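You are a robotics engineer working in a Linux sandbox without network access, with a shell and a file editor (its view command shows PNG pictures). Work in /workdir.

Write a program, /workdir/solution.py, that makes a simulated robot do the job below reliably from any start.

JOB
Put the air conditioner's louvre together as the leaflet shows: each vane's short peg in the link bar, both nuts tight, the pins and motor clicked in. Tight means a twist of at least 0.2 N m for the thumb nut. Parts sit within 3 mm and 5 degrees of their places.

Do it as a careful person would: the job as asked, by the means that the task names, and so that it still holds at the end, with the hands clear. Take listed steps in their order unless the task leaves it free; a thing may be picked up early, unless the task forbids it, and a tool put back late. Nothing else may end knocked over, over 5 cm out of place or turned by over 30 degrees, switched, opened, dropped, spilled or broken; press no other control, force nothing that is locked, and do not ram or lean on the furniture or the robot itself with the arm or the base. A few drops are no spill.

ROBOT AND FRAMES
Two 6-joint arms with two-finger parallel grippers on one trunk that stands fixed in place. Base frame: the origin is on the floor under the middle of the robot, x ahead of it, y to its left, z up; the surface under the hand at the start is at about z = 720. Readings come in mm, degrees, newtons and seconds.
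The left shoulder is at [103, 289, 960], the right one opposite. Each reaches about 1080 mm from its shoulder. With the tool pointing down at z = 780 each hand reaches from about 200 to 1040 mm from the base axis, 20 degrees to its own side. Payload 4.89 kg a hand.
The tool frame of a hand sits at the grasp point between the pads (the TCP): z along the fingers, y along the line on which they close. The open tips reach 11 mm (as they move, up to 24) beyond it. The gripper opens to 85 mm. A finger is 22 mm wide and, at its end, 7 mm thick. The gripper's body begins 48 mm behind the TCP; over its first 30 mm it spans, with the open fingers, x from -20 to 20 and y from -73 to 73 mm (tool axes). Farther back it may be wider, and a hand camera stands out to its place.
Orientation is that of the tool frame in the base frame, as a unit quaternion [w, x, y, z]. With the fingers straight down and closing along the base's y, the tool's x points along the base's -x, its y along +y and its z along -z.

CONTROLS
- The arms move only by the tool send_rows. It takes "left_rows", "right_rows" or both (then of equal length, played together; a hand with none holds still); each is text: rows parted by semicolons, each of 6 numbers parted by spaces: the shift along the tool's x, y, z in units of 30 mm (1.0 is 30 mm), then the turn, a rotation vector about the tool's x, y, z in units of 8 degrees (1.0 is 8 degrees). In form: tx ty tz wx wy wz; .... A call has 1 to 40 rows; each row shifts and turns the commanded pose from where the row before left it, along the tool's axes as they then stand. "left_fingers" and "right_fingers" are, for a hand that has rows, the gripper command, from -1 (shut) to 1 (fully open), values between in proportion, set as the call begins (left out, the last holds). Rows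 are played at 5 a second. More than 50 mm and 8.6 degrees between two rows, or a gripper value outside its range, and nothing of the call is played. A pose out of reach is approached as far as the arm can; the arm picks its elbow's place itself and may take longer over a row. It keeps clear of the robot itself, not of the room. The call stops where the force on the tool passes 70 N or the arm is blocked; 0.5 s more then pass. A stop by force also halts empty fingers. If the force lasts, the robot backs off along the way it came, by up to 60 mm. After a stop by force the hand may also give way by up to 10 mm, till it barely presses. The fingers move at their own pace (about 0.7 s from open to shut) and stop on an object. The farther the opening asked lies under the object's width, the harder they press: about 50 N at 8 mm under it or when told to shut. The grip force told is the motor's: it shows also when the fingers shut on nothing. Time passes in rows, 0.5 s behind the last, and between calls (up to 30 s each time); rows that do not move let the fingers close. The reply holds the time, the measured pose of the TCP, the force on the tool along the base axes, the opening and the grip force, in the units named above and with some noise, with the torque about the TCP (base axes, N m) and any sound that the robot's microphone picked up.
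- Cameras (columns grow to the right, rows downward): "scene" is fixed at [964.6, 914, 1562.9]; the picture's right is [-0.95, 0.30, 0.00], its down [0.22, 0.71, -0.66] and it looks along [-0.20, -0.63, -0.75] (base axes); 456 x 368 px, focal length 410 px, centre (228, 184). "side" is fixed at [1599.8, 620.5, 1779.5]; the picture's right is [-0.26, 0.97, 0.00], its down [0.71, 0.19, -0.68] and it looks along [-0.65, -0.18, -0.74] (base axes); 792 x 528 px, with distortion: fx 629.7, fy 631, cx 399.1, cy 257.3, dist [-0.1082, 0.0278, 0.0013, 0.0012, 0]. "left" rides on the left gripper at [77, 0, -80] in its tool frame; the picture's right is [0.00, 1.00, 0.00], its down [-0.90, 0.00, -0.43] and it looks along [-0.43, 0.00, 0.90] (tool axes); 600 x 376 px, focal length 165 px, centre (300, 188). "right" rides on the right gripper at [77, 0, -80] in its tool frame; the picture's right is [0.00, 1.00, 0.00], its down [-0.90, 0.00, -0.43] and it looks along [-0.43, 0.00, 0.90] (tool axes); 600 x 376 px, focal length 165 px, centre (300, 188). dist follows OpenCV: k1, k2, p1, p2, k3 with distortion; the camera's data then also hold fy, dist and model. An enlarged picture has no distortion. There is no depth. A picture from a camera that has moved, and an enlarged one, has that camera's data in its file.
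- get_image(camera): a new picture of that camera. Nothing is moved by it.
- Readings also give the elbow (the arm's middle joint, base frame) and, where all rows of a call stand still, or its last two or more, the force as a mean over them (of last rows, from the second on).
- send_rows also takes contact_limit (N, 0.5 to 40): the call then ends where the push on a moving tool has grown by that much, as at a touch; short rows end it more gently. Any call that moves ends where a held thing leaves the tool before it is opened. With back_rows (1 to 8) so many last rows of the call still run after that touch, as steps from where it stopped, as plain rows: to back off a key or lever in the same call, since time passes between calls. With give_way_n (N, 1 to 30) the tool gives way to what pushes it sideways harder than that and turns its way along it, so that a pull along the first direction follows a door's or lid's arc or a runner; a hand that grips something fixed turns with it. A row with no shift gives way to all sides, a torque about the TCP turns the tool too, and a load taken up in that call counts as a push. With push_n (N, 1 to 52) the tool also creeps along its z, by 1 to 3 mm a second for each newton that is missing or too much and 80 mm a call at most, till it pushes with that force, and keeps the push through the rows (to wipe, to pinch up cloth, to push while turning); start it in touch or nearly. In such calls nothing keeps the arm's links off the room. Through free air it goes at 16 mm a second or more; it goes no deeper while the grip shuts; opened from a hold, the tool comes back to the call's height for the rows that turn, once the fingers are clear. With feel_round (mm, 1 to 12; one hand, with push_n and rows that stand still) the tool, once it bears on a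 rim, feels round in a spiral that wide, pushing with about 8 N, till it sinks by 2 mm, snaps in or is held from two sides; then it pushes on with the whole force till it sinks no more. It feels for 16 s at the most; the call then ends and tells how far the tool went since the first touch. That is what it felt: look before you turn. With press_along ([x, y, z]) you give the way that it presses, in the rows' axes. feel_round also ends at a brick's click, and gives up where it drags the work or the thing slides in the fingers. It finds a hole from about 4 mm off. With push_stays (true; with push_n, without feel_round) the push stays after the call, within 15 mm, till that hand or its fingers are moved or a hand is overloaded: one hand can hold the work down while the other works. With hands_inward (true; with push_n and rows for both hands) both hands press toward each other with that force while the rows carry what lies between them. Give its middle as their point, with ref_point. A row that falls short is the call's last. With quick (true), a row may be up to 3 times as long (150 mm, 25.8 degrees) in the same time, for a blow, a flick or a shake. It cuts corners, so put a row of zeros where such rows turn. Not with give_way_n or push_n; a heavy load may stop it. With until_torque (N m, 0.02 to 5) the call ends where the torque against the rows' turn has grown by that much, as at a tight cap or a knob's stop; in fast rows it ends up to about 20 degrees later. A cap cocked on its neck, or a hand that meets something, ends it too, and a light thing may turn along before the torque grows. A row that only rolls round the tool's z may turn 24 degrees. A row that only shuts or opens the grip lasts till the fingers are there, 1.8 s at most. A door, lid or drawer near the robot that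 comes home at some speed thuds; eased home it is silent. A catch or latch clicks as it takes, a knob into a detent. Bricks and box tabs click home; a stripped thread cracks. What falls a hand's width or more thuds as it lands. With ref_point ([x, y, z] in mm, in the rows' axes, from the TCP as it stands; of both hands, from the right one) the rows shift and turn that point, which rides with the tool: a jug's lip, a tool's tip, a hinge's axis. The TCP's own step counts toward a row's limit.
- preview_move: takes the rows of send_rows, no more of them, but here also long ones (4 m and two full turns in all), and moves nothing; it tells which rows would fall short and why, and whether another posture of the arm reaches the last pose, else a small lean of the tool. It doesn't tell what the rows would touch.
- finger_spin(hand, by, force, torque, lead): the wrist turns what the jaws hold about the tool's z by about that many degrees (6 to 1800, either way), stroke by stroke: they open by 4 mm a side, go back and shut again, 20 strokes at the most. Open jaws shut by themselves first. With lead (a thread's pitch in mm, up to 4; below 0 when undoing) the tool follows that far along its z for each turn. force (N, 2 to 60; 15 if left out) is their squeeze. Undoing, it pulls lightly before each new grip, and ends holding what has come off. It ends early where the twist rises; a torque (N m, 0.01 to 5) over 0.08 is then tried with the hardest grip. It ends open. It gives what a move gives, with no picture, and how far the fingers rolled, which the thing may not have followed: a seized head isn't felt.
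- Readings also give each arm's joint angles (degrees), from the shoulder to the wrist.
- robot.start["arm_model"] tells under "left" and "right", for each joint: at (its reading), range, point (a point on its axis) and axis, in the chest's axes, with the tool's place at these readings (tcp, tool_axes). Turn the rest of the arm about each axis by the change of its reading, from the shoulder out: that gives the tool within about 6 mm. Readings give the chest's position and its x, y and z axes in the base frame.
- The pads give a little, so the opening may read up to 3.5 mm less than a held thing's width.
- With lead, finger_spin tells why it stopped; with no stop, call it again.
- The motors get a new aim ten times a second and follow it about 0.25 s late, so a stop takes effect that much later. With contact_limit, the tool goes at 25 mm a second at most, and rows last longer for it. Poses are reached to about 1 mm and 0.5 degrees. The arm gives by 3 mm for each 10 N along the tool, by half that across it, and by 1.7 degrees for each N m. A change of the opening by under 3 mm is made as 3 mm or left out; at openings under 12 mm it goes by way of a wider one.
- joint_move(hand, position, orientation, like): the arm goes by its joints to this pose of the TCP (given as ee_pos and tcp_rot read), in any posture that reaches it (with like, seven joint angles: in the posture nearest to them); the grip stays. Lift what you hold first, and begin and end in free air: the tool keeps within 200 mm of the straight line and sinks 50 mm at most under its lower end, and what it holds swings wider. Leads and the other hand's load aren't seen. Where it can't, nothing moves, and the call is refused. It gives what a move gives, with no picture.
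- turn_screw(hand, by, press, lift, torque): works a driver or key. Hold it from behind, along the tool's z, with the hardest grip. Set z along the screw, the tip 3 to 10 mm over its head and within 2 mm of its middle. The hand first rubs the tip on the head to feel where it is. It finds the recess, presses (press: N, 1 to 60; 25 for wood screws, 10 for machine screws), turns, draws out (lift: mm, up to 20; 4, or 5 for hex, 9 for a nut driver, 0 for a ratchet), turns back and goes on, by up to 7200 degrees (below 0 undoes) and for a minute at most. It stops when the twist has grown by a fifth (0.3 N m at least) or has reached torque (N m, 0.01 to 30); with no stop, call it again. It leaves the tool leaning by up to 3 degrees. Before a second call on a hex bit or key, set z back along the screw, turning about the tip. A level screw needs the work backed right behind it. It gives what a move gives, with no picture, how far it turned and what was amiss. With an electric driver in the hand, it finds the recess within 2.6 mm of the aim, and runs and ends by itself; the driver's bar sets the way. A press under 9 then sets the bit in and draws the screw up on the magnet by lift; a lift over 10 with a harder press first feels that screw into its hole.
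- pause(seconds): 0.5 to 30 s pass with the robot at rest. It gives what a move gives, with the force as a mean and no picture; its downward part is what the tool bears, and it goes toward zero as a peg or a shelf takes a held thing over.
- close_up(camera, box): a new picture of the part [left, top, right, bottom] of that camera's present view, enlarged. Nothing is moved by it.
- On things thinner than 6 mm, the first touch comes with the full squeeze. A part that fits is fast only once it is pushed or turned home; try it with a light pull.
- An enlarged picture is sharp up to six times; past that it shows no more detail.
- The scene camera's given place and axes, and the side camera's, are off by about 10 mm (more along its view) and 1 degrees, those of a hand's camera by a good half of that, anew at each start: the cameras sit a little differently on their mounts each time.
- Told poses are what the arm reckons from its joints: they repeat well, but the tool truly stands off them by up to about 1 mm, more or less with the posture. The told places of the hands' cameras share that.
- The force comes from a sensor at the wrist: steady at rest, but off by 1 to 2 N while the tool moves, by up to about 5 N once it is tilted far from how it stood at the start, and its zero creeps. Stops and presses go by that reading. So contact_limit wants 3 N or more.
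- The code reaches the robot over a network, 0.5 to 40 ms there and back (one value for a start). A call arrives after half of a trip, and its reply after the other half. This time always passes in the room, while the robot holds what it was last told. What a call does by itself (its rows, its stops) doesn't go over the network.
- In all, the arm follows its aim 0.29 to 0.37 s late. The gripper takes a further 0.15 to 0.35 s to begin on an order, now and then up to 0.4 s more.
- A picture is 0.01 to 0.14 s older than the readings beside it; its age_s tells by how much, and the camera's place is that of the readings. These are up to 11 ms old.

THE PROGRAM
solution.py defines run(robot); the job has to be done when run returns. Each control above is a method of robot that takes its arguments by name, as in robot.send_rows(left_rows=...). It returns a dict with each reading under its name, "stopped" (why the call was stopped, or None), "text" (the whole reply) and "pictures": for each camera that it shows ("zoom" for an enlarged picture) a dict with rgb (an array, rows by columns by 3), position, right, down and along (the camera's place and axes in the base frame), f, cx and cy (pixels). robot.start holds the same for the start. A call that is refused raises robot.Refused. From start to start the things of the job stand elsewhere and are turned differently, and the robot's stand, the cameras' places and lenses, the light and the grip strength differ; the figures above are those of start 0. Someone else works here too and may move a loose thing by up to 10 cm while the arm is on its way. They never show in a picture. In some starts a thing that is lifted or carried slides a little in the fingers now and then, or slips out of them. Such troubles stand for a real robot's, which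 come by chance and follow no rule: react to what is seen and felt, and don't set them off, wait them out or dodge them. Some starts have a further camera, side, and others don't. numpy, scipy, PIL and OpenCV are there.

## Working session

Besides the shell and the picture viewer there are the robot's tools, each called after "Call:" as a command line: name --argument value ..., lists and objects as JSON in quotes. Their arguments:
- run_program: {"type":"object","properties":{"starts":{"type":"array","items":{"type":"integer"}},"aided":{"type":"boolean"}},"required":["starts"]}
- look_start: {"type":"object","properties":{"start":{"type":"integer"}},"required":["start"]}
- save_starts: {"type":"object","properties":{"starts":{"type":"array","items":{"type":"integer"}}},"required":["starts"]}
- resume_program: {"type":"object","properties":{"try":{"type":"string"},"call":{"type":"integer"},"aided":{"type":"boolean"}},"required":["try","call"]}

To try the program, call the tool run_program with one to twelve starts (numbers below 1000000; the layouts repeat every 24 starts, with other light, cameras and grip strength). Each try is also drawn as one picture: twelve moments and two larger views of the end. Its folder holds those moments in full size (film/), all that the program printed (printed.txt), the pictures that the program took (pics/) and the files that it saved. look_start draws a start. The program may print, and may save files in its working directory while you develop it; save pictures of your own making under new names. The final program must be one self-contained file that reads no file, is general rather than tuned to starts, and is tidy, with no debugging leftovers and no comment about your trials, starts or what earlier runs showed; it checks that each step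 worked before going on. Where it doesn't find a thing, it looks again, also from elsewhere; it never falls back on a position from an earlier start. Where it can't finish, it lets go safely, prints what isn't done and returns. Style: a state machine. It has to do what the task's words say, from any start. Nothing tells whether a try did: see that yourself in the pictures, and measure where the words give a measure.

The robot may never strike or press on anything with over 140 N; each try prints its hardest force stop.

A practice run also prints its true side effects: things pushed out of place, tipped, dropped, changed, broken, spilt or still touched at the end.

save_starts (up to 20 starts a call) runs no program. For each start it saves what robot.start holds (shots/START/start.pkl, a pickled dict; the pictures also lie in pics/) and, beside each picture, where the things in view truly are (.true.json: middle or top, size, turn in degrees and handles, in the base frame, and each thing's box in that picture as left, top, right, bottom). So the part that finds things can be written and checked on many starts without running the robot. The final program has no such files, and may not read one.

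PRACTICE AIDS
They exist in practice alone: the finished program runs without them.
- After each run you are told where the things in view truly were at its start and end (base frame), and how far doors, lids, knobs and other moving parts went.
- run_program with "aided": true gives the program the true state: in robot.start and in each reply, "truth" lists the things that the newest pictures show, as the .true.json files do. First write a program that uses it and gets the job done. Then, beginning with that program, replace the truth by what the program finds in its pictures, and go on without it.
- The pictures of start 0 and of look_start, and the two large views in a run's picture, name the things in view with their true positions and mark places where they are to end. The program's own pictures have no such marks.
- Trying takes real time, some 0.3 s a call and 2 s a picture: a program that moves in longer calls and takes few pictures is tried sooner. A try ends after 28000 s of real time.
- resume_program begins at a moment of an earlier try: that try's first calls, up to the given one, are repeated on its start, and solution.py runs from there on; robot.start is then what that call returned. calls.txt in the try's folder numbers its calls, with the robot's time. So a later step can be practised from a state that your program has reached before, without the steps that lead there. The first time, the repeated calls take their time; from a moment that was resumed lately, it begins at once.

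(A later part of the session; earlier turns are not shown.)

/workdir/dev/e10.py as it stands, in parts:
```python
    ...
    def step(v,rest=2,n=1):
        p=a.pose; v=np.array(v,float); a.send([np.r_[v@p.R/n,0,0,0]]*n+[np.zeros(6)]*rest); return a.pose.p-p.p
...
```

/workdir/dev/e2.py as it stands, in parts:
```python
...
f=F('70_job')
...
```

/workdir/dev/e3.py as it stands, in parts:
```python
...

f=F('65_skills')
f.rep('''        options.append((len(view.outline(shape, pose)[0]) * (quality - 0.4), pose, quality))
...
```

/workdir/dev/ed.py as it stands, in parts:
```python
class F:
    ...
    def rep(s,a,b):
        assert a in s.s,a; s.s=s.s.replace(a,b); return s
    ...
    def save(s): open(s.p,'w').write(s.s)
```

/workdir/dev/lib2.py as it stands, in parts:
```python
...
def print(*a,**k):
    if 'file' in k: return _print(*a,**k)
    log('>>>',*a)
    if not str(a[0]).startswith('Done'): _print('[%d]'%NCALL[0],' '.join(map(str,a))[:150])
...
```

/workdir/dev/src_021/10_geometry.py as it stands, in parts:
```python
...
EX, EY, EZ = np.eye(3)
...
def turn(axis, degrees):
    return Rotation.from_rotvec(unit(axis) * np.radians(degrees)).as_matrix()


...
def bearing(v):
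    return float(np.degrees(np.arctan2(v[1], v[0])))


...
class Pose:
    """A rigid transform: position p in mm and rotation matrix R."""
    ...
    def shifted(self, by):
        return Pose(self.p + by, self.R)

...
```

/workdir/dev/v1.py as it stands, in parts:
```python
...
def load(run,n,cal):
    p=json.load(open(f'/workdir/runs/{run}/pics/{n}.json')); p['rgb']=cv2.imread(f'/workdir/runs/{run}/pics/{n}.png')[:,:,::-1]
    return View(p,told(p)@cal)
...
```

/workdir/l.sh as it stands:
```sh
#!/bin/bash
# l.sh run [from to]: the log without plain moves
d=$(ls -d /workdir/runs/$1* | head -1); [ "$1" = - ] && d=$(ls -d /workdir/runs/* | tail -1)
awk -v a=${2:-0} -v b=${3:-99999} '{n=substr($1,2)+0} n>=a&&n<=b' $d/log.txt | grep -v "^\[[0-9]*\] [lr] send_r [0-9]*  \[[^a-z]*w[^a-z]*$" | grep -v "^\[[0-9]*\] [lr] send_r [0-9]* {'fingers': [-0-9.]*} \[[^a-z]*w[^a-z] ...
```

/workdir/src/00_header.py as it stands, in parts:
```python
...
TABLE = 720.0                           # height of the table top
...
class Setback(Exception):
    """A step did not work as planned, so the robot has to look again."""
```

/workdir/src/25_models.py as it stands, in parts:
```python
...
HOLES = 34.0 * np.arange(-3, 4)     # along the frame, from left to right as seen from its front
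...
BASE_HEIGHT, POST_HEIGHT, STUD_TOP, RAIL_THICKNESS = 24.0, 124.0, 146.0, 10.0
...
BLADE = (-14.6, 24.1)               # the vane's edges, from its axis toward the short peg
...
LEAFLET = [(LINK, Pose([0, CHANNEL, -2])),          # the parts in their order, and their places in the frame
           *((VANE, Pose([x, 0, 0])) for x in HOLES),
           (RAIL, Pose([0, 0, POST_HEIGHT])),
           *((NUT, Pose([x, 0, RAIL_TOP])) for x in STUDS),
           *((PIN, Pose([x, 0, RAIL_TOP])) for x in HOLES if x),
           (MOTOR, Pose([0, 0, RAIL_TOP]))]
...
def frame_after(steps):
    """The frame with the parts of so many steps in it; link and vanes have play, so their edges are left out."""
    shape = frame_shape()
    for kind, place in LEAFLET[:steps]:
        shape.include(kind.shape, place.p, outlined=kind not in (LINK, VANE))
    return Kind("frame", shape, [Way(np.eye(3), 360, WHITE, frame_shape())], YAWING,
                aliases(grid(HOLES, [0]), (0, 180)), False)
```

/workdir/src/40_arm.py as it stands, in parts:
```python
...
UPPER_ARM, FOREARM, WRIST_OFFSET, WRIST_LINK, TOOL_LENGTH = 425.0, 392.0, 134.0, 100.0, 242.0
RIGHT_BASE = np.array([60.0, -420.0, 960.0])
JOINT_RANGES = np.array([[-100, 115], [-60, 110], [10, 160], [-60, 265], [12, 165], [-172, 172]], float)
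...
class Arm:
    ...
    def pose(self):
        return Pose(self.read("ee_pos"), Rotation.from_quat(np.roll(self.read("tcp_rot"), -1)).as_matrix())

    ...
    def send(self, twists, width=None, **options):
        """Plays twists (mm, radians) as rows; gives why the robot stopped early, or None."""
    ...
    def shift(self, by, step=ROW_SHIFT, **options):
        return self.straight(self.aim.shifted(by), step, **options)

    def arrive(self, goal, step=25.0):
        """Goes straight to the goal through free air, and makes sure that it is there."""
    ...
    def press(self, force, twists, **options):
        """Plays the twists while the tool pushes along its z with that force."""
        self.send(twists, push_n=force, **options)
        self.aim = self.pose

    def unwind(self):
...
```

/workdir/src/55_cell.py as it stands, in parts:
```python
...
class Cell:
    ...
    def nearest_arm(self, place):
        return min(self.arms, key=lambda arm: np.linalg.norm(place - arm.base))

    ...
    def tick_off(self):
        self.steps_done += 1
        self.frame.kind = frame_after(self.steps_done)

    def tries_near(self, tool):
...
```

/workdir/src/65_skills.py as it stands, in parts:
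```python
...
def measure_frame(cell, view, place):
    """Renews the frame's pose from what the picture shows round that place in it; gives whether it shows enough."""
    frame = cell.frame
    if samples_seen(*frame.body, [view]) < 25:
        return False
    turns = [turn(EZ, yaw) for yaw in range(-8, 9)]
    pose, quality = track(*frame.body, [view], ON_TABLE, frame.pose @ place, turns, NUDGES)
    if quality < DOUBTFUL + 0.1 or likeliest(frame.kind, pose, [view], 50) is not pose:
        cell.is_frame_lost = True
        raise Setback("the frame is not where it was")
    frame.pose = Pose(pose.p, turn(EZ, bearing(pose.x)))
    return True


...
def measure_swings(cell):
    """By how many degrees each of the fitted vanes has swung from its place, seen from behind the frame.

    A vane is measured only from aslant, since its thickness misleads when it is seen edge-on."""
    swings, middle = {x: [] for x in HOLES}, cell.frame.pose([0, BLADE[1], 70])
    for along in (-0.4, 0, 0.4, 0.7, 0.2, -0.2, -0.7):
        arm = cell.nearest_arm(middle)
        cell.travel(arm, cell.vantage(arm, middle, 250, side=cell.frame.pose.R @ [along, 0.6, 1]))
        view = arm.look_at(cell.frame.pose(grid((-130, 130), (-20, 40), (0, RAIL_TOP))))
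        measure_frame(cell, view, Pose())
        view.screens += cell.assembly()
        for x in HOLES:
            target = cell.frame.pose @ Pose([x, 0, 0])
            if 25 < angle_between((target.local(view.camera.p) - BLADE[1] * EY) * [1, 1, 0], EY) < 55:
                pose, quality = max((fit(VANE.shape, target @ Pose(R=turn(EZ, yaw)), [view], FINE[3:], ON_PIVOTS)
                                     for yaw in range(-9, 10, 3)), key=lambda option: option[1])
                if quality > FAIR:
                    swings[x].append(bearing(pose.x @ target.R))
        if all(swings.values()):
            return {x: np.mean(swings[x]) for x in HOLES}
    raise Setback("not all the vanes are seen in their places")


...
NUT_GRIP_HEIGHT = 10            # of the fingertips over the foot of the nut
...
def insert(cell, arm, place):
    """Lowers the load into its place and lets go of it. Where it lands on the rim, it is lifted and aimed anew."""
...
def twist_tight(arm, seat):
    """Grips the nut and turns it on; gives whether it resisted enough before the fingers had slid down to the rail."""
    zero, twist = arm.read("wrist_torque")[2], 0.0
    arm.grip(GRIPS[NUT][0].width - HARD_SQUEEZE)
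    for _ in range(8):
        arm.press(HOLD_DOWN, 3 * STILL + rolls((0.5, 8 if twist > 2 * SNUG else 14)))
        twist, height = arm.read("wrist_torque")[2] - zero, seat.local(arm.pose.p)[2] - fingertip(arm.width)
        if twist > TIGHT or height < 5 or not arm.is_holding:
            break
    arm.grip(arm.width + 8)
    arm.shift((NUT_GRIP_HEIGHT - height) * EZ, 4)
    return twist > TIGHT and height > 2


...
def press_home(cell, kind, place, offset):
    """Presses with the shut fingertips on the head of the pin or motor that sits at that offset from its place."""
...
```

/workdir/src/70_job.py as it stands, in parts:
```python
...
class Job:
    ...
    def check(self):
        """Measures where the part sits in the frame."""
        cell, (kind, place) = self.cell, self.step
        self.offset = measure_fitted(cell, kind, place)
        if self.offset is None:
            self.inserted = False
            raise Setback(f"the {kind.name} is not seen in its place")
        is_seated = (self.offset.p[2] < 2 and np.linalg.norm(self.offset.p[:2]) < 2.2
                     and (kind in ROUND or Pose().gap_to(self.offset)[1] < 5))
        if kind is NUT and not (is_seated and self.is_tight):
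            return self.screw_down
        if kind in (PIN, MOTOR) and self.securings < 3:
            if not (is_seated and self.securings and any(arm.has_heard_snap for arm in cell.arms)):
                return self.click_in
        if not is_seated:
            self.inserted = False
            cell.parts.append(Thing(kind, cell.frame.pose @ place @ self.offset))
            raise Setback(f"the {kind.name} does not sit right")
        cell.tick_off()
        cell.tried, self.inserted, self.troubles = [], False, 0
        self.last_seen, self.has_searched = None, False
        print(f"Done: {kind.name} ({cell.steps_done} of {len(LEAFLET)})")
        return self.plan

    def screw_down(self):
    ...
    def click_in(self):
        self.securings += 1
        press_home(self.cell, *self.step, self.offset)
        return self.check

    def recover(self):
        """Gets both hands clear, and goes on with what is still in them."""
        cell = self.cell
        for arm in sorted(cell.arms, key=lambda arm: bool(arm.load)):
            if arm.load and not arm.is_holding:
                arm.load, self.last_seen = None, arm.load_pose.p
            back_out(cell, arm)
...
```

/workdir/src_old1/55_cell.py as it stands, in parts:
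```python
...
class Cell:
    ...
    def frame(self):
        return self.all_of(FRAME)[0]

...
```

```bash
cd /workdir && cat src/30_view.py src/00_header.py && python3 - <<'E'
import glob,pickle,numpy as np
for d in sorted(glob.glob('runs/03[013]*')):
    S=[pickle.load(open(f,'rb')) for f in sorted(glob.glob(d+'/states/*.pkl'),key=lambda f:int(f.split('/')[-1][:-4]))]
    z={}
    for s in S:
        if s['frame']: z[s['steps']]=s['frame'][0][1][2]-744
    print(d[5:17],' '.join('%.1f'%z[k] for k in sorted(z)))
E
```

```text
# ---------------------------------------------------------------- pictures and edge fitting

class View:
    """A picture with its pinhole camera; the camera's axes are right, down and along."""

    def __init__(self, picture, camera, tool=None, screens=()):
        self.rgb = picture["rgb"]
        self.camera, self.tool = camera, tool
        self.f = picture["f"]
        self.centre = np.array([picture["cx"], picture["cy"]]) - 0.5
        self.screens = list(screens)        # (shape, pose) of what may stand in the way
        self.smooth = cv2.GaussianBlur(np.float32(self.rgb), (0, 0), 0.7)
        self.valid = np.pad(np.ones(np.subtract(self.rgb.shape[:2], 8), bool), 4)
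        self.maps = {}

    def project(self, points):
        seen = self.camera.local(points)
        return self.centre + self.f * seen[..., :2] / np.maximum(seen[..., 2:], 1e-3)

    def rays(self, pixels):
        flat = (np.asarray(pixels, float) - self.centre) / self.f
        return np.concatenate([flat, np.ones_like(flat[..., :1])], -1) @ self.camera.R.T

    def on_level(self, pixels, z):
        rays = self.rays(pixels)
        return self.camera.p + rays * (z - self.camera.p[2]) / np.minimum(rays[..., 2:], -1e-3)

    def shows(self, points, owner=(None, None)):
        """Which points are in the picture and not screened; the body that owns them does not count as a screen."""
        pixels = self.project(points)
        seen = np.all((pixels > 3) & (pixels < np.subtract(self.rgb.shape[1::-1], 4)), axis=1)
        rays = unit(points - self.camera.p)
        for shape, pose in self.screens:
            centre, radius = shape.bounds
            centre = pose(centre) - self.camera.p
            behind = seen & (centre @ centre - np.maximum(rays @ centre, 0) ** 2 < radius ** 2)
            if behind.any() and not (shape is owner[0] and np.linalg.norm(pose.p - owner[1].p) < 15):
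                seen[behind] = ~shape.hides(pose.local(self.camera.p), pose.local(points[behind]), 0.6)
        return seen

    def outline(self, shape, pose):
        """The shape's visible outline as far as this picture shows it, in the base frame."""
        places, across, shades = shape.visible_outline(pose.local(self.camera.p))
        seen = self.shows(pose(places), (shape, pose))
        return pose(places[seen]), across[seen] @ pose.R.T, shades[seen]

    def contrast_across(self, places, across, shades, reach):
        """Edge strength on a line across each sample, a pixel a step, and the mm that a step stands for."""
        pixels = self.project(places)
        normals = unit((across @ self.camera.R)[:, :2])
        per_pixel = 1 / ((self.project(places + across * 0.01) - pixels) * normals).sum(1) * 0.01
        half = int(np.clip(np.ceil(reach / np.median(per_pixel)), 2, 60))
        line = pixels[:, None] + np.arange(-half - 2, half + 3)[:, None] * normals[:, None]
        along = normals[:, None, ::-1] * [1, -1]
        colours = sum(cv2.remap(self.smooth, (line + side * along).astype(np.float32), None, cv2.INTER_LINEAR,
                                borderMode=cv2.BORDER_REPLICATE) for side in (-1.2, 0, 1.2)) / 3
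        slopes = (colours[:, 2:] - colours[:, :-2]) / 2
        strength = np.sqrt((slopes ** 2).mean(2)) / (colours.mean((1, 2))[:, None] + 25)
        strength[shades[:, None] * slopes.sum(2) > 0] = 0
        return strength, per_pixel

    def match(self, shape, pose, reach):
        """For each visible sample the edge that it most likely belongs to, within reach mm.

        Rows hold the place, the direction across, the offset along it in mm, the mm a pixel
        and how clear the edge is (0 to 1)."""
        places, across, shades = self.outline(shape, pose)
        if len(places) == 0:
            return np.zeros((0, 9))
        strength, per_pixel = self.contrast_across(places, across, shades, reach)
        before, peak, after = strength[:, :-2], strength[:, 1:-1], strength[:, 2:]
        half = peak.shape[1] // 2
        steps = np.arange(-half, half + 1)
        appeal = np.sqrt(peak) * ((peak >= before) & (peak > after)) * np.exp(-(steps / half) ** 2)
        rows, best = np.arange(len(places)), appeal.argmax(1)
        before, peak, after = before[rows, best], peak[rows, best], after[rows, best]
        fraction = np.clip((after - before) / np.maximum(4 * peak - 2 * (before + after), 1e-9), -0.5, 0.5)
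        clear = np.clip((peak - FAINT_EDGE) / (CLEAR_EDGE - FAINT_EDGE), 0, 1) * (appeal[rows, best] > 0)
        return np.column_stack([places, across, (steps[best] + fraction) * per_pixel, per_pixel, clear])

    def edge_maps(self, tolerance):
        """For each of the directions, how clear an edge across it is within tolerance pixels (0 to 255)."""
        if tolerance in self.maps:
            return self.maps[tolerance]
        du, dv = (cv2.Sobel(self.smooth, cv2.CV_32F, *order, scale=1 / 8) for order in ((1, 0), (0, 1)))
        light = (cv2.blur(self.smooth.mean(2), (7, 7)) + 25) ** 2
        uu, uv, vv = ((a * b).mean(2) / light for a, b in ((du, du), (du, dv), (dv, dv)))
        disc = cv2.getStructuringElement(cv2.MORPH_ELLIPSE, (2 * tolerance + 1,) * 2)
        maps = []
        for angle in np.arange(DIRECTIONS) * 2 * np.pi / DIRECTIONS:
            excess = (uu - vv) * np.float32(np.cos(angle)) + 2 * uv * np.float32(np.sin(angle)) - 0.6 * (uu + vv)
            clear = np.clip((np.sqrt(np.maximum(excess / 0.4, 0)) - FAINT_EDGE) / CLEAR_EDGE, 0, 1) * self.valid
            maps.append(cv2.blur(cv2.dilate(np.uint8(255 * clear), disc), (tolerance + 1 | 1,) * 2))
        return self.maps.setdefault(tolerance, np.array(maps))

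    def layers(self, across):
        """Which of the edge maps belongs to each of these directions."""
        normals = across @ self.camera.R
        return np.round(np.arctan2(normals[:, 1], normals[:, 0]) / np.pi * DIRECTIONS).astype(int) % DIRECTIONS

    def sample(self, maps, layers, places, shifts):
        """The mean of the maps at the places, for each shift of them."""
        seen = (self.camera.local(places) + (shifts @ self.camera.R)[:, None]).astype(np.float32)
        u, v = (np.clip(self.centre[i] + 0.5 + self.f * seen[..., i] / seen[..., 2], 0, maps.shape[2 - i] - 1)
                .astype(np.int32) for i in (0, 1))
        return maps[layers, v, u].mean(1) / 255

    def agreement(self, shape, pose, shifts, tolerance):
        """How well the shape's edges lie on the picture's (0 to 1), for each shift of the pose."""
        places, across, _ = self.outline(shape, pose)
        if len(places) < 12:
            return np.zeros(len(shifts))
        return self.sample(self.edge_maps(tolerance), self.layers(evenly(across, 90)), evenly(places, 90), shifts)


def twist_slopes(matches, pose):
    """How far each matched sample moves across its edge for a twist of the pose."""
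    places, across = pose.local(matches[:, :3]), matches[:, 3:6] @ pose.R
    return np.hstack([across, np.cross(places, across)])


def robust_step(slopes, matches, reach, pull, stiffness):
    """Least squares that disregards stray matches and is drawn toward pull; gives step and information."""
    offsets, per_pixel, clear = matches[:, 6:].T
    step = np.zeros(slopes.shape[1])
    for tolerance in (1.0, 0.6, 0.4, 0.3):
        scale = np.maximum(reach * tolerance, per_pixel * 0.8)
        weights = clear / (1 + ((offsets - slopes @ step) / scale) ** 2) ** 2 / (per_pixel ** 2 + 0.04)
        information = slopes.T @ (slopes * weights[:, None]) + stiffness
        step = np.linalg.solve(information, slopes.T @ (weights * offsets) + stiffness @ pull)
    return step, information


def borne_out(matches):
    """For each sample how clear an edge lies right where it is (0 to 1)."""
    offsets, per_pixel, clear = matches[:, 6:].T
    return np.sqrt(clear) * (np.abs(offsets) < 0.35 + 0.8 * per_pixel)


def support(shape, pose, views):
    """The share of the shape's visible outline that the views bear out."""
    scores = borne_out(np.vstack([view.match(shape, pose, 0.5) for view in views]))
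    return float(scores.mean()) if len(scores) >= 12 else 0.0


def samples_seen(shape, pose, views):
    return sum(len(view.outline(shape, pose)[0]) for view in views)


def balance(shape, pose, views):
    """How far the samples that are borne out outweigh those that are not."""
    return sum((borne_out(view.match(shape, pose, 0.5)) - 0.4).sum() for view in views)


def likeliest(kind, pose, views, lead=2):
    """That pose, unless one of its lookalikes is ahead of it by more than that lead in the views."""
    rivals = [(balance(kind.shape, pose @ other, views), pose @ other) for other in kind.lookalikes]
    if not rivals:
        return pose
    best, rival = max(rivals, key=lambda option: option[0])
    return rival if best > balance(kind.shape, pose, views) + lead else pose


def fit(shape, start, views, reaches, slack, anchor=None):
    """The pose near start at which the shape's edges lie on those of the views, and its support.

    The slack tells how far start may be off: mm along and degrees about its own axes, or those of the anchor."""
    link = (anchor or start).inverse() @ start
    transfer = np.block([[link.R, np.cross(link.p, link.R.T).T], [np.zeros((3, 3)), link.R]])
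    stiffness = transfer.T @ np.diag(1 / np.r_[slack[:3], np.radians(slack[3:])] ** 2) @ transfer
    pose = start
    for reach in reaches:
        matches = np.vstack([view.match(shape, pose, reach) for view in views])
        step, _ = robust_step(twist_slopes(matches, pose), matches, reach, pose.twist_to(start), stiffness)
        pose = pose.nudged(step)
    return pose, support(shape, pose, views)
"""Puts the air conditioner's louvre together as its leaflet shows.

Every part is found and measured by fitting its edge model to pictures of the hand cameras.
A part that lies on its side is passed from hand to hand until the fitting hand holds it upright.
Lengths are in mm, angles in degrees and forces in N unless a name says otherwise.
"""

import functools
import itertools

import cv2
import numpy as np
from scipy.sparse.csgraph import dijkstra
from scipy.spatial.transform import Rotation

TABLE = 720.0                           # height of the table top
FAINT_EDGE, CLEAR_EDGE = 0.008, 0.04    # relative change of brightness over a pixel
DIRECTIONS = 12                         # edge directions told apart in a coarse search
ROW_SHIFT, ROW_TURN = 45.0, 8.0         # the longest row that is sent
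TOUCH = 4.0                             # the push that counts as a touch


class Setback(Exception):
    """A step did not work as planned, so the robot has to look again."""
030_start111 -0.2 -0.0 -0.4 -0.5 -0.3 -0.4 -0.4 -0.4 -0.1 0.2 -0.1 -0.2 -0.1 -0.2 -0.2 -0.3 -0.0 -0.1 -0.2
030_start112 -0.2 -0.6 -0.9 -0.6 -0.4 -0.4 -0.5 -0.4 -0.4 -0.1 -0.2 0.0 -0.4 -0.5 -0.4 -0.4 -0.5 -0.3 -0.2
030_start113 -0.6 -1.0 -0.9 -0.8 -0.9 -1.2 -1.1 -1.0 -0.7 -0.6 -0.4 -0.1 -0.7 -1.1 -0.8 -0.5 -1.1 -0.5 -0.5
030_start115 -0.5 -0.1 -0.2 -0.1 -0.1 -0.3 -0.4 -0.4 -0.3 -0.2 -0.1 -0.4 -0.5 -0.3 -0.4 -0.4 -0.1 -0.3 -0.8
031_start116 -1.1 -0.8 -0.5 -0.5 -0.5 -0.8 -0.8 -0.6 -0.3 -0.3 -0.6 -1.2 -0.4 -0.4 -0.5 -0.8 0.5 -0.1 -0.2
031_start117 -0.5 -0.1 -0.1 -0.3 -0.4 -0.4 -0.4 -0.4 -0.3 -0.7 -0.3 -0.8 -0.5 -0.2 -0.2 -0.1 1.3 0.2 -0.3
031_start118 0.2 -0.0 0.6 0.5 0.4 0.3 -0.2 -0.2
031_start119 -0.7 -0.6 -0.5 -0.9 -0.7 -0.7 -0.7 -0.6 -0.9 -0.7 -0.7 -1.2 -1.0 -0.8 -0.6 -0.7 0.6 -0.6 -0.8
033_start121 -1.2 -1.5 -1.3 -1.2 -1.3 -1.5 -1.6 -1.4 -1.2 -1.5 -1.1 -1.5 -1.9 -1.7 -1.3 -1.6 -1.4 -1.5 -0.8
033_start122 -0.8 -0.7 -0.8 -0.9 -1.0 -1.0 -0.8 -0.6 -0.9 -0.7 -0.6 0.7 -0.5 -1.0 -0.9 -0.7 -0.5 -0.5 -0.6
033_start125 -0.2 0.3 0.1 0.0 0.1 -0.0 -0.1 -0.1 -0.3 -0.1 -0.1 -0.6 -0.8 -0.8 -0.7 -0.2 -0.3 -0.5 -0.9
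033_start128 -0.7 -0.6 -0.5 -0.7 -0.7 -0.8 -0.7 -0.3 -0.4 -0.3 -0.1 -2.0
```

```bash
cd /workdir && sed -n '/^ON_TABLE\|^IN_HAND\|^IN_FRAME\|^FINE\|^NUDGES\|^ON_PIVOTS\|^DOUBTFUL\|^IN_OTHER/p' src/35_search.py; sed -n '/^def track/,/^def [a-z]*(/p' src/35_search.py | head -40; W=130 ./l.sh 033_start128 490 566 | grep -E "fit (frame|fitted)|push_n': 51|Setb|== (check|fit)"
```

```text
FINE = (3, 2.2, 1.5, 1, 0.8, 0.6, 0.5, 0.4)     # how far edges are looked for, round by round
ON_TABLE, IN_FRAME = (3, 3, 0.5, 0.03, 0.03, 1), (1.5, 1.5, 3, 2, 2, 4)
ON_PIVOTS = (0.2, 0.2, 0.3, 0.2, 0.2, 6)
IN_HAND, IN_OTHER_HAND = (4, 0.5, 4, 5, 10, 5), (1, 1, 1, 1.5, 1.5, 1.5)
DOUBTFUL, FAIR, SURE = 0.45, 0.62, 0.7      # shares of a thing's outline that the pictures bear out
NUDGES = grid(range(-10, 11), range(-10, 11), [0])
def track(shape, expected, views, slack, anchor, turns, shifts):
    """The pose of a body that may have turned and shifted about the anchor from the expected one, and its support."""
    starts = []
    for rotation in turns:
        start = anchor @ Pose(R=rotation) @ anchor.inverse() @ expected
        scores = sum(view.agreement(shape, start, shifts @ anchor.R.T, 3) for view in views)
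        starts.append((scores.max(), start.shifted(anchor.R @ shifts[scores.argmax()])))
    options = []
    for start in [expected] + [start for _, start in sorted(starts, key=lambda entry: -entry[0])[:3]]:
        pose, quality = fit(shape, start, views, FINE, slack, anchor)
        quality -= np.dot(anchor.gap_to(pose @ expected.inverse() @ anchor), UNLIKELY)
        options.append((pose, quality, samples_seen(shape, pose, views)))
    plenty = 0.6 * max(count for *_, count in options) + 1      # a pose that hides most of the body proves little
    return max(options, key=lambda option: option[1] * min(option[2] / plenty, 1))[:2]


def remeasure(thing, views):
[502] == check step 10 t1500
[503] fit frame frame q0.85 d [-0.51 -0.28 0.12] [-0.01 0. -0.12]
[503] fit fitted thumb nut q0.98 d [1.09 -0.32 0.01] [-0. 0.34 0. ]
[527] == fit step 11 t1552 left grip0 slant 0 tips [0.1 -0.1 1.7]
[529] fit frame frame q0.68 d [0.38 -1.52 -0.12] [0. 0. -0.13]
[531] fit frame frame q0.69 d [-0.08 0.13 -0.12] [0. 0. -0.12]
[534] fit frame frame q0.91 d [-0.2 0.48 -0.64] [0. 0. 1.03]
[536] == check step 11 t1567
[537] fit frame frame q0.77 d [0.16 0.11 -0.09] [-0. 0. -0.36]
[537] fit fitted pin q0.90 d [-0.56 0.28 8.1 ] [0.07 -1.74 -0. ]
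[543] l send_r 6 {'push_n': 51} [840.6 143.2 913.2] w0.0 F [-12.3 4. 51.2] 
[545] == check step 11 t1584
[546] fit frame frame q0.79 d [-0.36 0.29 -0.55] [-0. -0. 0.05]
[546] fit fitted pin q0.97 d [0.49 0.37 2.18] [-0.06 -0.72 0. ]
[552] l send_r 6 {'push_n': 51} [840.6 143.4 913.4] w0.0 F [-9.4 2.8 49.9] 
[554] == check step 11 t1602
[555] fit frame frame q0.80 d [-0.68 -0.1 -0.43] [-0. -0. -0.01]
[555] fit fitted pin q0.97 d [0.8 0.56 2.31] [-0.74 -0.6 -0. ]
[561] l send_r 6 {'push_n': 51} [842. 142.9 912.9] w0.0 F [-6.6 2. 50.7] 
[563] == check step 11 t1619
[564] fit frame frame q0.80 d [0.01 0.17 -0.2 ] [-0. -0. -0.01]
[564] fit fitted pin q0.97 d [0.68 0.53 2.06] [-0.51 -0.46 0. ]
[564] >>> Setback: the pin does not sit right
```

```bash
cd /workdir && W=150 ./l.sh 033_start122 800 930 | grep -E "swing|fit frame|Setb|==|>>>" | head -120 | cut -c1-100
```

```text
[800] == check step 17 t2119
[801] fit frame frame q0.78 d [-0.14 -0.21 0.16] [-0. 0. 0.03]
[801] == click_in step 17 t2119
[809] == check step 17 t2137
[810] fit frame frame q0.83 d [0.02 0.37 -0.04] [-0.01 -0. 0.03]
[810] >>> Done: motor (18 of 18)
[810] == plan step 18 t2137
[810] == review step 18 t2137
[813] fit frame frame q0.89 d [0.7 -0.11 -0.79] [-0. 0.02 -0.11]
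[813] swing x -34.0 eye [-64.62 140.53 264.19] q0.90 2.6
[813] swing x 0.0 eye [-98.62 140.53 264.19] q0.93 0.4
[813] swing x 34.0 eye [-132.62 140.53 264.19] q0.93 4.0
[815] fit frame frame q0.91 d [0.02 0.02 0.09] [-0.01 0.01 -0.06]
[815] swing x -102.0 eye [67. 122.9 295.47] q0.89 2.9
[815] swing x 34.0 eye [-69. 122.9 295.47] q0.94 2.9
[815] swing x 68.0 eye [-103. 122.9 295.47] q0.93 1.4
[815] swing x 102.0 eye [-137. 122.9 295.47] q0.92 2.3
[817] fit frame frame q0.88 d [0.27 0.05 0.02] [-0.02 0.01 0.01]
[817] swing x 0.0 eye [80.66 87.69 296.43] q0.70 2.7
[817] swing x 34.0 eye [46.66 87.69 296.43] q0.80 -0.1
[819] fit frame frame q0.89 d [-0.09 -0.04 -0.06] [-0.02 0.02 -0.01]
[819] swing x 0.0 eye [80.69 87.76 296.35] q0.77 2.7
[819] swing x 34.0 eye [46.69 87.76 296.35] q0.73 -0.4
[821] fit frame frame q0.88 d [0.06 0.05 0.12] [-0.02 0.01 0.01]
[821] swing x 0.0 eye [80.63 87.71 296.24] q0.65 3.5
[821] swing x 34.0 eye [46.63 87.71 296.24] q0.71 -0.7
[823] fit frame frame q0.94 d [-0.27 0.03 -0.4 ] [-0.01 0.02 -0.05]
[823] swing x 34.0 eye [-88.57 167.24 266.17] q0.95 2.6
[823] swing x 68.0 eye [-122.57 167.24 266.17] q0.95 1.7
[823] swing x 102.0 eye [-156.57 167.24 266.17] q0.94 2.3
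[825] fit frame frame q0.89 d [0.03 -0.29 0.16] [-0. 0.01 0.09]
[825] swing x -34.0 eye [-66.01 141.52 266.2 ] q0.88 1.7
[825] swing x 0.0 eye [-100.01 141.52 266.2 ] q0.92 0.5
[825] swing x 34.0 eye [-134.01 141.52 266.2 ] q0.90 4.1
[825] >>> Setback: not all the vanes are seen in their places
[825] == recover step 18 t2171
[825] == plan step 18 t2171
[825] == review step 18 t2171
[827] fit frame frame q0.89 d [-0.01 0.19 -0.11] [-0. 0.02 0. ]
[827] swing x -34.0 eye [-64.91 140.35 265.22] q0.88 2.6
[827] swing x 0.0 eye [-98.91 140.35 265.22] q0.97 0.4
[827] swing x 34.0 eye [-132.91 140.35 265.22] q0.89 4.2
[829] fit frame frame q0.92 d [0.13 0.28 0.16] [-0.01 0.01 -0.04]
[829] swing x -102.0 eye [67.74 124.37 294.07] q0.90 2.9
[829] swing x 34.0 eye [-68.26 124.37 294.07] q0.92 2.5
[829] swing x 68.0 eye [-102.26 124.37 294.07] q0.96 1.3
[829] swing x 102.0 eye [-136.26 124.37 294.07] q1.00 1.7
[831] fit frame frame q0.87 d [0.35 -0.13 0.09] [-0.02 0.01 0.01]
[831] swing x 0.0 eye [81.61 88.38 294.39] q0.65 3.8
[831] swing x 34.0 eye [47.61 88.38 294.39] q0.69 4.8
[833] fit frame frame q0.87 d [-0.05 -0.12 0.03] [-0.02 0.01 -0. ]
[833] swing x 0.0 eye [81.59 88.52 294.33] q0.76 2.0
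[833] swing x 34.0 eye [47.59 88.52 294.33] q0.69 5.2
[835] fit frame frame q0.87 d [-0.01 0.03 0.02] [-0.02 0.01 0.01]
[835] swing x 0.0 eye [81.61 88.48 294.31] q0.72 2.4
[835] swing x 34.0 eye [47.61 88.48 294.31] q0.70 5.3
[837] fit frame frame q0.93 d [-0.3 0.05 -0.65] [-0. 0.02 -0.03]
[837] swing x 34.0 eye [-88.5 167.7 265.68] q0.95 2.4
[837] swing x 68.0 eye [-122.5 167.7 265.68] q0.97 1.6
[837] swing x 102.0 eye [-156.5 167.7 265.68] q0.94 2.0
[839] fit frame frame q0.88 d [-0.16 -0.5 0.32] [-0. 0.01 0.05]
[839] swing x -34.0 eye [-65.62 141.58 265.59] q0.91 1.8
[839] swing x 0.0 eye [-99.62 141.58 265.59] q0.97 0.4
[839] swing x 34.0 eye [-133.62 141.58 265.59] q0.95 3.9
[839] swing x 68.0 eye [-167.62 141.58 265.59] q0.94 0.2
[839] >>> Setback: not all the vanes are seen in their places
[839] == recover step 18 t2197
[839] == plan step 18 t2197
[839] == review step 18 t2197
[841] fit frame frame q0.89 d [0.08 0.18 0.24] [-0.01 0.01 -0.01]
[841] swing x -34.0 eye [-64.75 140.64 264.74] q0.86 2.6
[841] swing x 0.0 eye [-98.75 140.64 264.74] q0.95 0.3
[841] swing x 34.0 eye [-132.75 140.64 264.74] q0.91 4.0
[843] fit frame frame q0.92 d [-0.01 0.45 0.05] [-0.01 0.01 -0.04]
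[843] swing x -102.0 eye [67.86 122.89 294.42] q0.90 2.9
[843] swing x 34.0 eye [-68.14 122.89 294.42] q0.94 2.9
[843] swing x 68.0 eye [-102.14 122.89 294.42] q0.94 1.4
[843] swing x 102.0 eye [-136.14 122.89 294.42] q0.97 2.1
[845] fit frame frame q0.88 d [0.33 -0.3 -0.07] [-0.02 0.02 0.01]
[845] swing x 0.0 eye [82.14 89.15 294.3 ] q0.71 3.2
[845] swing x 34.0 eye [48.14 89.15 294.3 ] q0.78 -0.1
[847] fit frame frame q0.88 d [-0.02 -0.03 0.1 ] [-0.02 0.01 0.02]
[847] swing x 0.0 eye [82.14 89.15 294.19] q0.64 4.0
[847] swing x 34.0 eye [48.14 89.15 294.19] q0.80 4.6
[849] fit frame frame q0.90 d [-0.21 -0.46 -0.11] [-0.02 0.02 -0.02]
[849] swing x 0.0 eye [81.23 88.37 294.48] q0.81 2.8
[849] swing x 34.0 eye [47.23 88.37 294.48] q0.82 4.8
[851] fit frame frame q0.93 d [-0.21 0.46 -0.21] [-0. 0.02 0. ]
[851] swing x 34.0 eye [-87.62 167.34 265.36] q0.95 2.5
[851] swing x 68.0 eye [-121.62 167.34 265.36] q0.95 1.6
[851] swing x 102.0 eye [-155.62 167.34 265.36] q0.96 1.9
[853] fit frame frame q0.89 d [-0.05 0.13 0.12] [-0. 0.01 0.05]
[853] swing x -34.0 eye [-65.09 141.28 265.07] q0.93 1.4
[853] swing x 0.0 eye [-99.09 141.28 265.07] q0.95 0.4
[853] swing x 34.0 eye [-133.09 141.28 265.07] q0.90 4.0
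[853] swing x 68.0 eye [-167.09 141.28 265.07] q0.91 3.8
[853] >>> Setback: not all the vanes are seen in their places
[853] == recover step 18 t2224
[853] == survey step 18 t2224
[871] >>> Setback: the frame and its two trays are not all in sight
[871] == recover step 18 t2253
[871] == plan step 18 t2253
[871] == review step 18 t2253
[873] fit frame frame q0.92 d [-0.14 -0.06 -0. ] [-0.01 0.02 -0.06]
[873] swing x 0.0 eye [-69.95 159.17 264.82] q0.87 -0.1
[873] swing x 34.0 eye [-103.95 159.17 264.82] q0.97 2.7
[873] swing x 68.0 eye [-137.95 159.17 264.82] q0.95 1.7
[873] swing x 102.0 eye [-171.95 159.17 264.82] q0.95 2.1
[875] fit frame frame q0.91 d [0.46 0.16 0.18] [-0.01 0.01 0.01]
[875] swing x -102.0 eye [56.1 118.33 294.99] q0.87 3.0
[875] swing x 0.0 eye [-45.9 118.33 294.99] q0.93 -0.1
[875] swing x 34.0 eye [-79.9 118.33 294.99] q0.96 2.8
[875] swing x 68.0 eye [-113.9 118.33 294.99] q0.92 1.9
[877] fit frame frame q0.87 d [0.26 -0.43 -0.3 ] [-0.02 0.02 -0. ]
[877] swing x 0.0 eye [73.38 97.79 295.05] q0.60 -3.7
[877] swing x 34.0 eye [39.38 97.79 295.05] q0.87 4.7
[879] fit frame frame q0.90 d [-0.01 0.03 0.04] [-0.02 0.02 -0. ]
[879] swing x 0.0 eye [73.41 97.74 295.1 ] q0.69 -3.0
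[879] swing x 34.0 eye [39.41 97.74 295.1 ] q0.94 4.2
[881] fit frame frame q0.89 d [-0.03 -0.04 0.04] [-0.02 0.02 0.01]
```

```bash
cd /workdir && cat dev/ed.py && python3 - <<'E'
import sys; sys.path.insert(0,'dev')
from ed import F
f=F('40_arm')
f.rep('''        """Plays the twists while the tool pushes along its z with that force."""
        self.send(twists, push_n=force, **options)
        self.aim = self.pose
''','''        """Plays the twists while the tool pushes along its z with that force; the aim is left as far ahead."""
        self.send(twists, push_n=force, **options)
        self.aim = self.pose.shifted(GIVE * force * self.pose.z)
''')
f.rep('''RIGHT_BASE = np.array(''','''GIVE = 0.47         # mm by which the tool stays behind its aim for each N that it pushes with
RIGHT_BASE = np.array(''')
f.save()
f=F('65_skills')
f.rep('''    arm.shift((NUT_GRIP_HEIGHT - height) * EZ, 4)
''','''    arm.arrive(arm.pose.shifted((NUT_GRIP_HEIGHT - height) * EZ))
''')
f.rep('''    frame.pose = Pose(pose.p, turn(EZ, bearing(pose.x)))
''','''    level = TABLE + BASE_HEIGHT + np.clip(pose.p[2] - TABLE - BASE_HEIGHT, -1.8, 1.2)
    frame.pose = Pose([*pose.p[:2], level], turn(EZ, bearing(pose.x)))
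''')
f.rep('''    swings, middle = {x: [] for x in HOLES}, cell.frame.pose([0, BLADE[1], 70])
    for along in (-0.4, 0, 0.4, 0.7, 0.2, -0.2, -0.7):
        arm = cell.nearest_arm(middle)
''','''    swings = {x: [] for x in HOLES}
    for along in (-0.5, 0.5, -0.4, 0.4, -0.6, 0.6, -0.3, 0.3):
        unseen = [x for x in HOLES if not swings[x]]
        middle = cell.frame.pose([unseen[len(unseen) // 2], BLADE[1], 70])
        arm = cell.nearest_arm(middle)
''')
f.save()
f=F('70_job')
f.rep('''            if not (is_seated and self.securings and any(arm.has_heard_snap for arm in cell.arms)):
                return self.click_in
''','''            return self.click_in
''')
f.rep('''            raise Setback(f"the {kind.name} does not sit right")
        cell.tick_off()
        cell.tried, self.inserted, self.troubles = [], False, 0
        self.last_seen, self.has_searched = None, False
        print(f"Done: {kind.name} ({cell.steps_done} of {len(LEAFLET)})")
        return self.plan
''','''            raise Setback(f"the {kind.name} does not sit right")
        return self.tick_off
''')
f.rep('''        press_home(self.cell, *self.step, self.offset)
        return self.check
''','''        press_home(self.cell, *self.step, self.offset)
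        return self.tick_off if any(arm.has_heard_snap for arm in self.cell.arms) else self.check

    def tick_off(self):
        print(f"Done: {self.step[0].name} ({self.cell.steps_done + 1} of {len(LEAFLET)})")
        self.cell.tick_off()
        self.inserted, self.troubles, self.last_seen, self.has_searched = False, 0, None, False
        return self.plan
''')
f.save()
f=F('55_cell')
f.rep('''        self.frame.kind = frame_after(self.steps_done)
''','''        self.frame.kind, self.tried = frame_after(self.steps_done), []
''')
f.save()
E
grep -n "\.press(" src/*.py; W=170 ./l.sh 033_start122 420 440 | cut -c1-170; W=170 ./l.sh 033_start125 636 652
```

```text
class F:
    def __init__(s,p): s.p='/workdir/src/'+p+'.py'; s.s=open(s.p).read()
    def rep(s,a,b):
        assert a in s.s,a; s.s=s.s.replace(a,b); return s
    def between(s,a,b,new):
        i=s.s.index(a); j=s.s.index(b,i) if b else len(s.s); s.s=s.s[:i]+new+s.s[j:]; return s
    def save(s): open(s.p,'w').write(s.s)
src/65_skills.py:320:            arm.press(4 if kind is VANE else 10, rolls((1.5, 7), (-1.5, 14), (1.5, 7)))
src/65_skills.py:346:        arm.press(HOLD_DOWN, 3 * STILL + rolls((0.5, 8 if twist > 2 * SNUG else 14)))
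src/65_skills.py:380:        arm.press(force, 6 * STILL)
[423] inspected [388.81 103.5 728.58] pin 346,44,726/88 q90; pin 388,103,726/90 q95; pin 376,12,730/91 q91
[423] pick right grip1 slant 89 tips [4. 0. -12.8] lean 1 open 19 cost 26 [376.72 12.58 730.19] cpu 3.6
[423] == take step 11 t1297
[426] fit pick_up pin q0.94 d [-0.16 0.14 0.18] [0.95 0.19 -0.11]
[430] r send_r 10 {cl: 4.0} [376. 7.4 751.4] w18.7 F [-0.7 0.7 0.5] 
[433] >>> Setback: the fingers did not get hold of the pin
[433] == recover step 11 t1321
[433] == plan step 11 t1321
[433] == choose step 11 t1321
[438] inspected [388.07 103.21 726.27] pin 388,103,726/90 q94; pin 459,33,730/90 q89; pin 438,-9,730/90 q96; pin 346,44,726/89 q92
[438] pick right grip1 slant 89 tips [4. 0. -12.8] lean 0 open 13 cost 29 [438.96 -9.72 730.35] cpu 5.1
[438] == take step 11 t1330
[637] inspected [490.77 -449.81 726.89] pin 533,-448,727/89 q90; pin 491,-449,727/91 q95
[637] pick none cpu 2.0
[641] inspected [572.86 -184.76 731.66] pin 572,-184,733/109 q95
[641] pick none cpu 5.4
[641] == make_room step 14 t1760
[641] pick right grip2 slant 89 tips [-2. 7.5 -3.4] lean 36 open 38 cost 47 [572.73 -184.74 733.03] cpu 5.2
[641] == take step 14 t1760
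[643] fit pick_up pin q0.95 d [0.35 -0.4 -0.07] [-1.07 -0.08 0.34]
[645] r send_r 10 {cl: 4.0} [584.4 -184.3 754. ] w38.0 F [-2.1 -2.2 -0.2] 
[646] r send_r 4 {'fingers': -0.51} [584.4 -184.3 754. ] w20.9 F [-2. -2. -0.4] STOP row 3 the held thing left the tool; the commanded pose is now the meas 
[648] >>> Setback: the fingers did not get hold of the pin
[648] == recover step 14 t1790
[650] r send_r 13 {cl: 5.0} [635.9 -211.1 833.9] w38.0 F [-2.1 -2.4 -1.8] 
[650] == plan step 14 t1794
[650] == choose step 14 t1794
```

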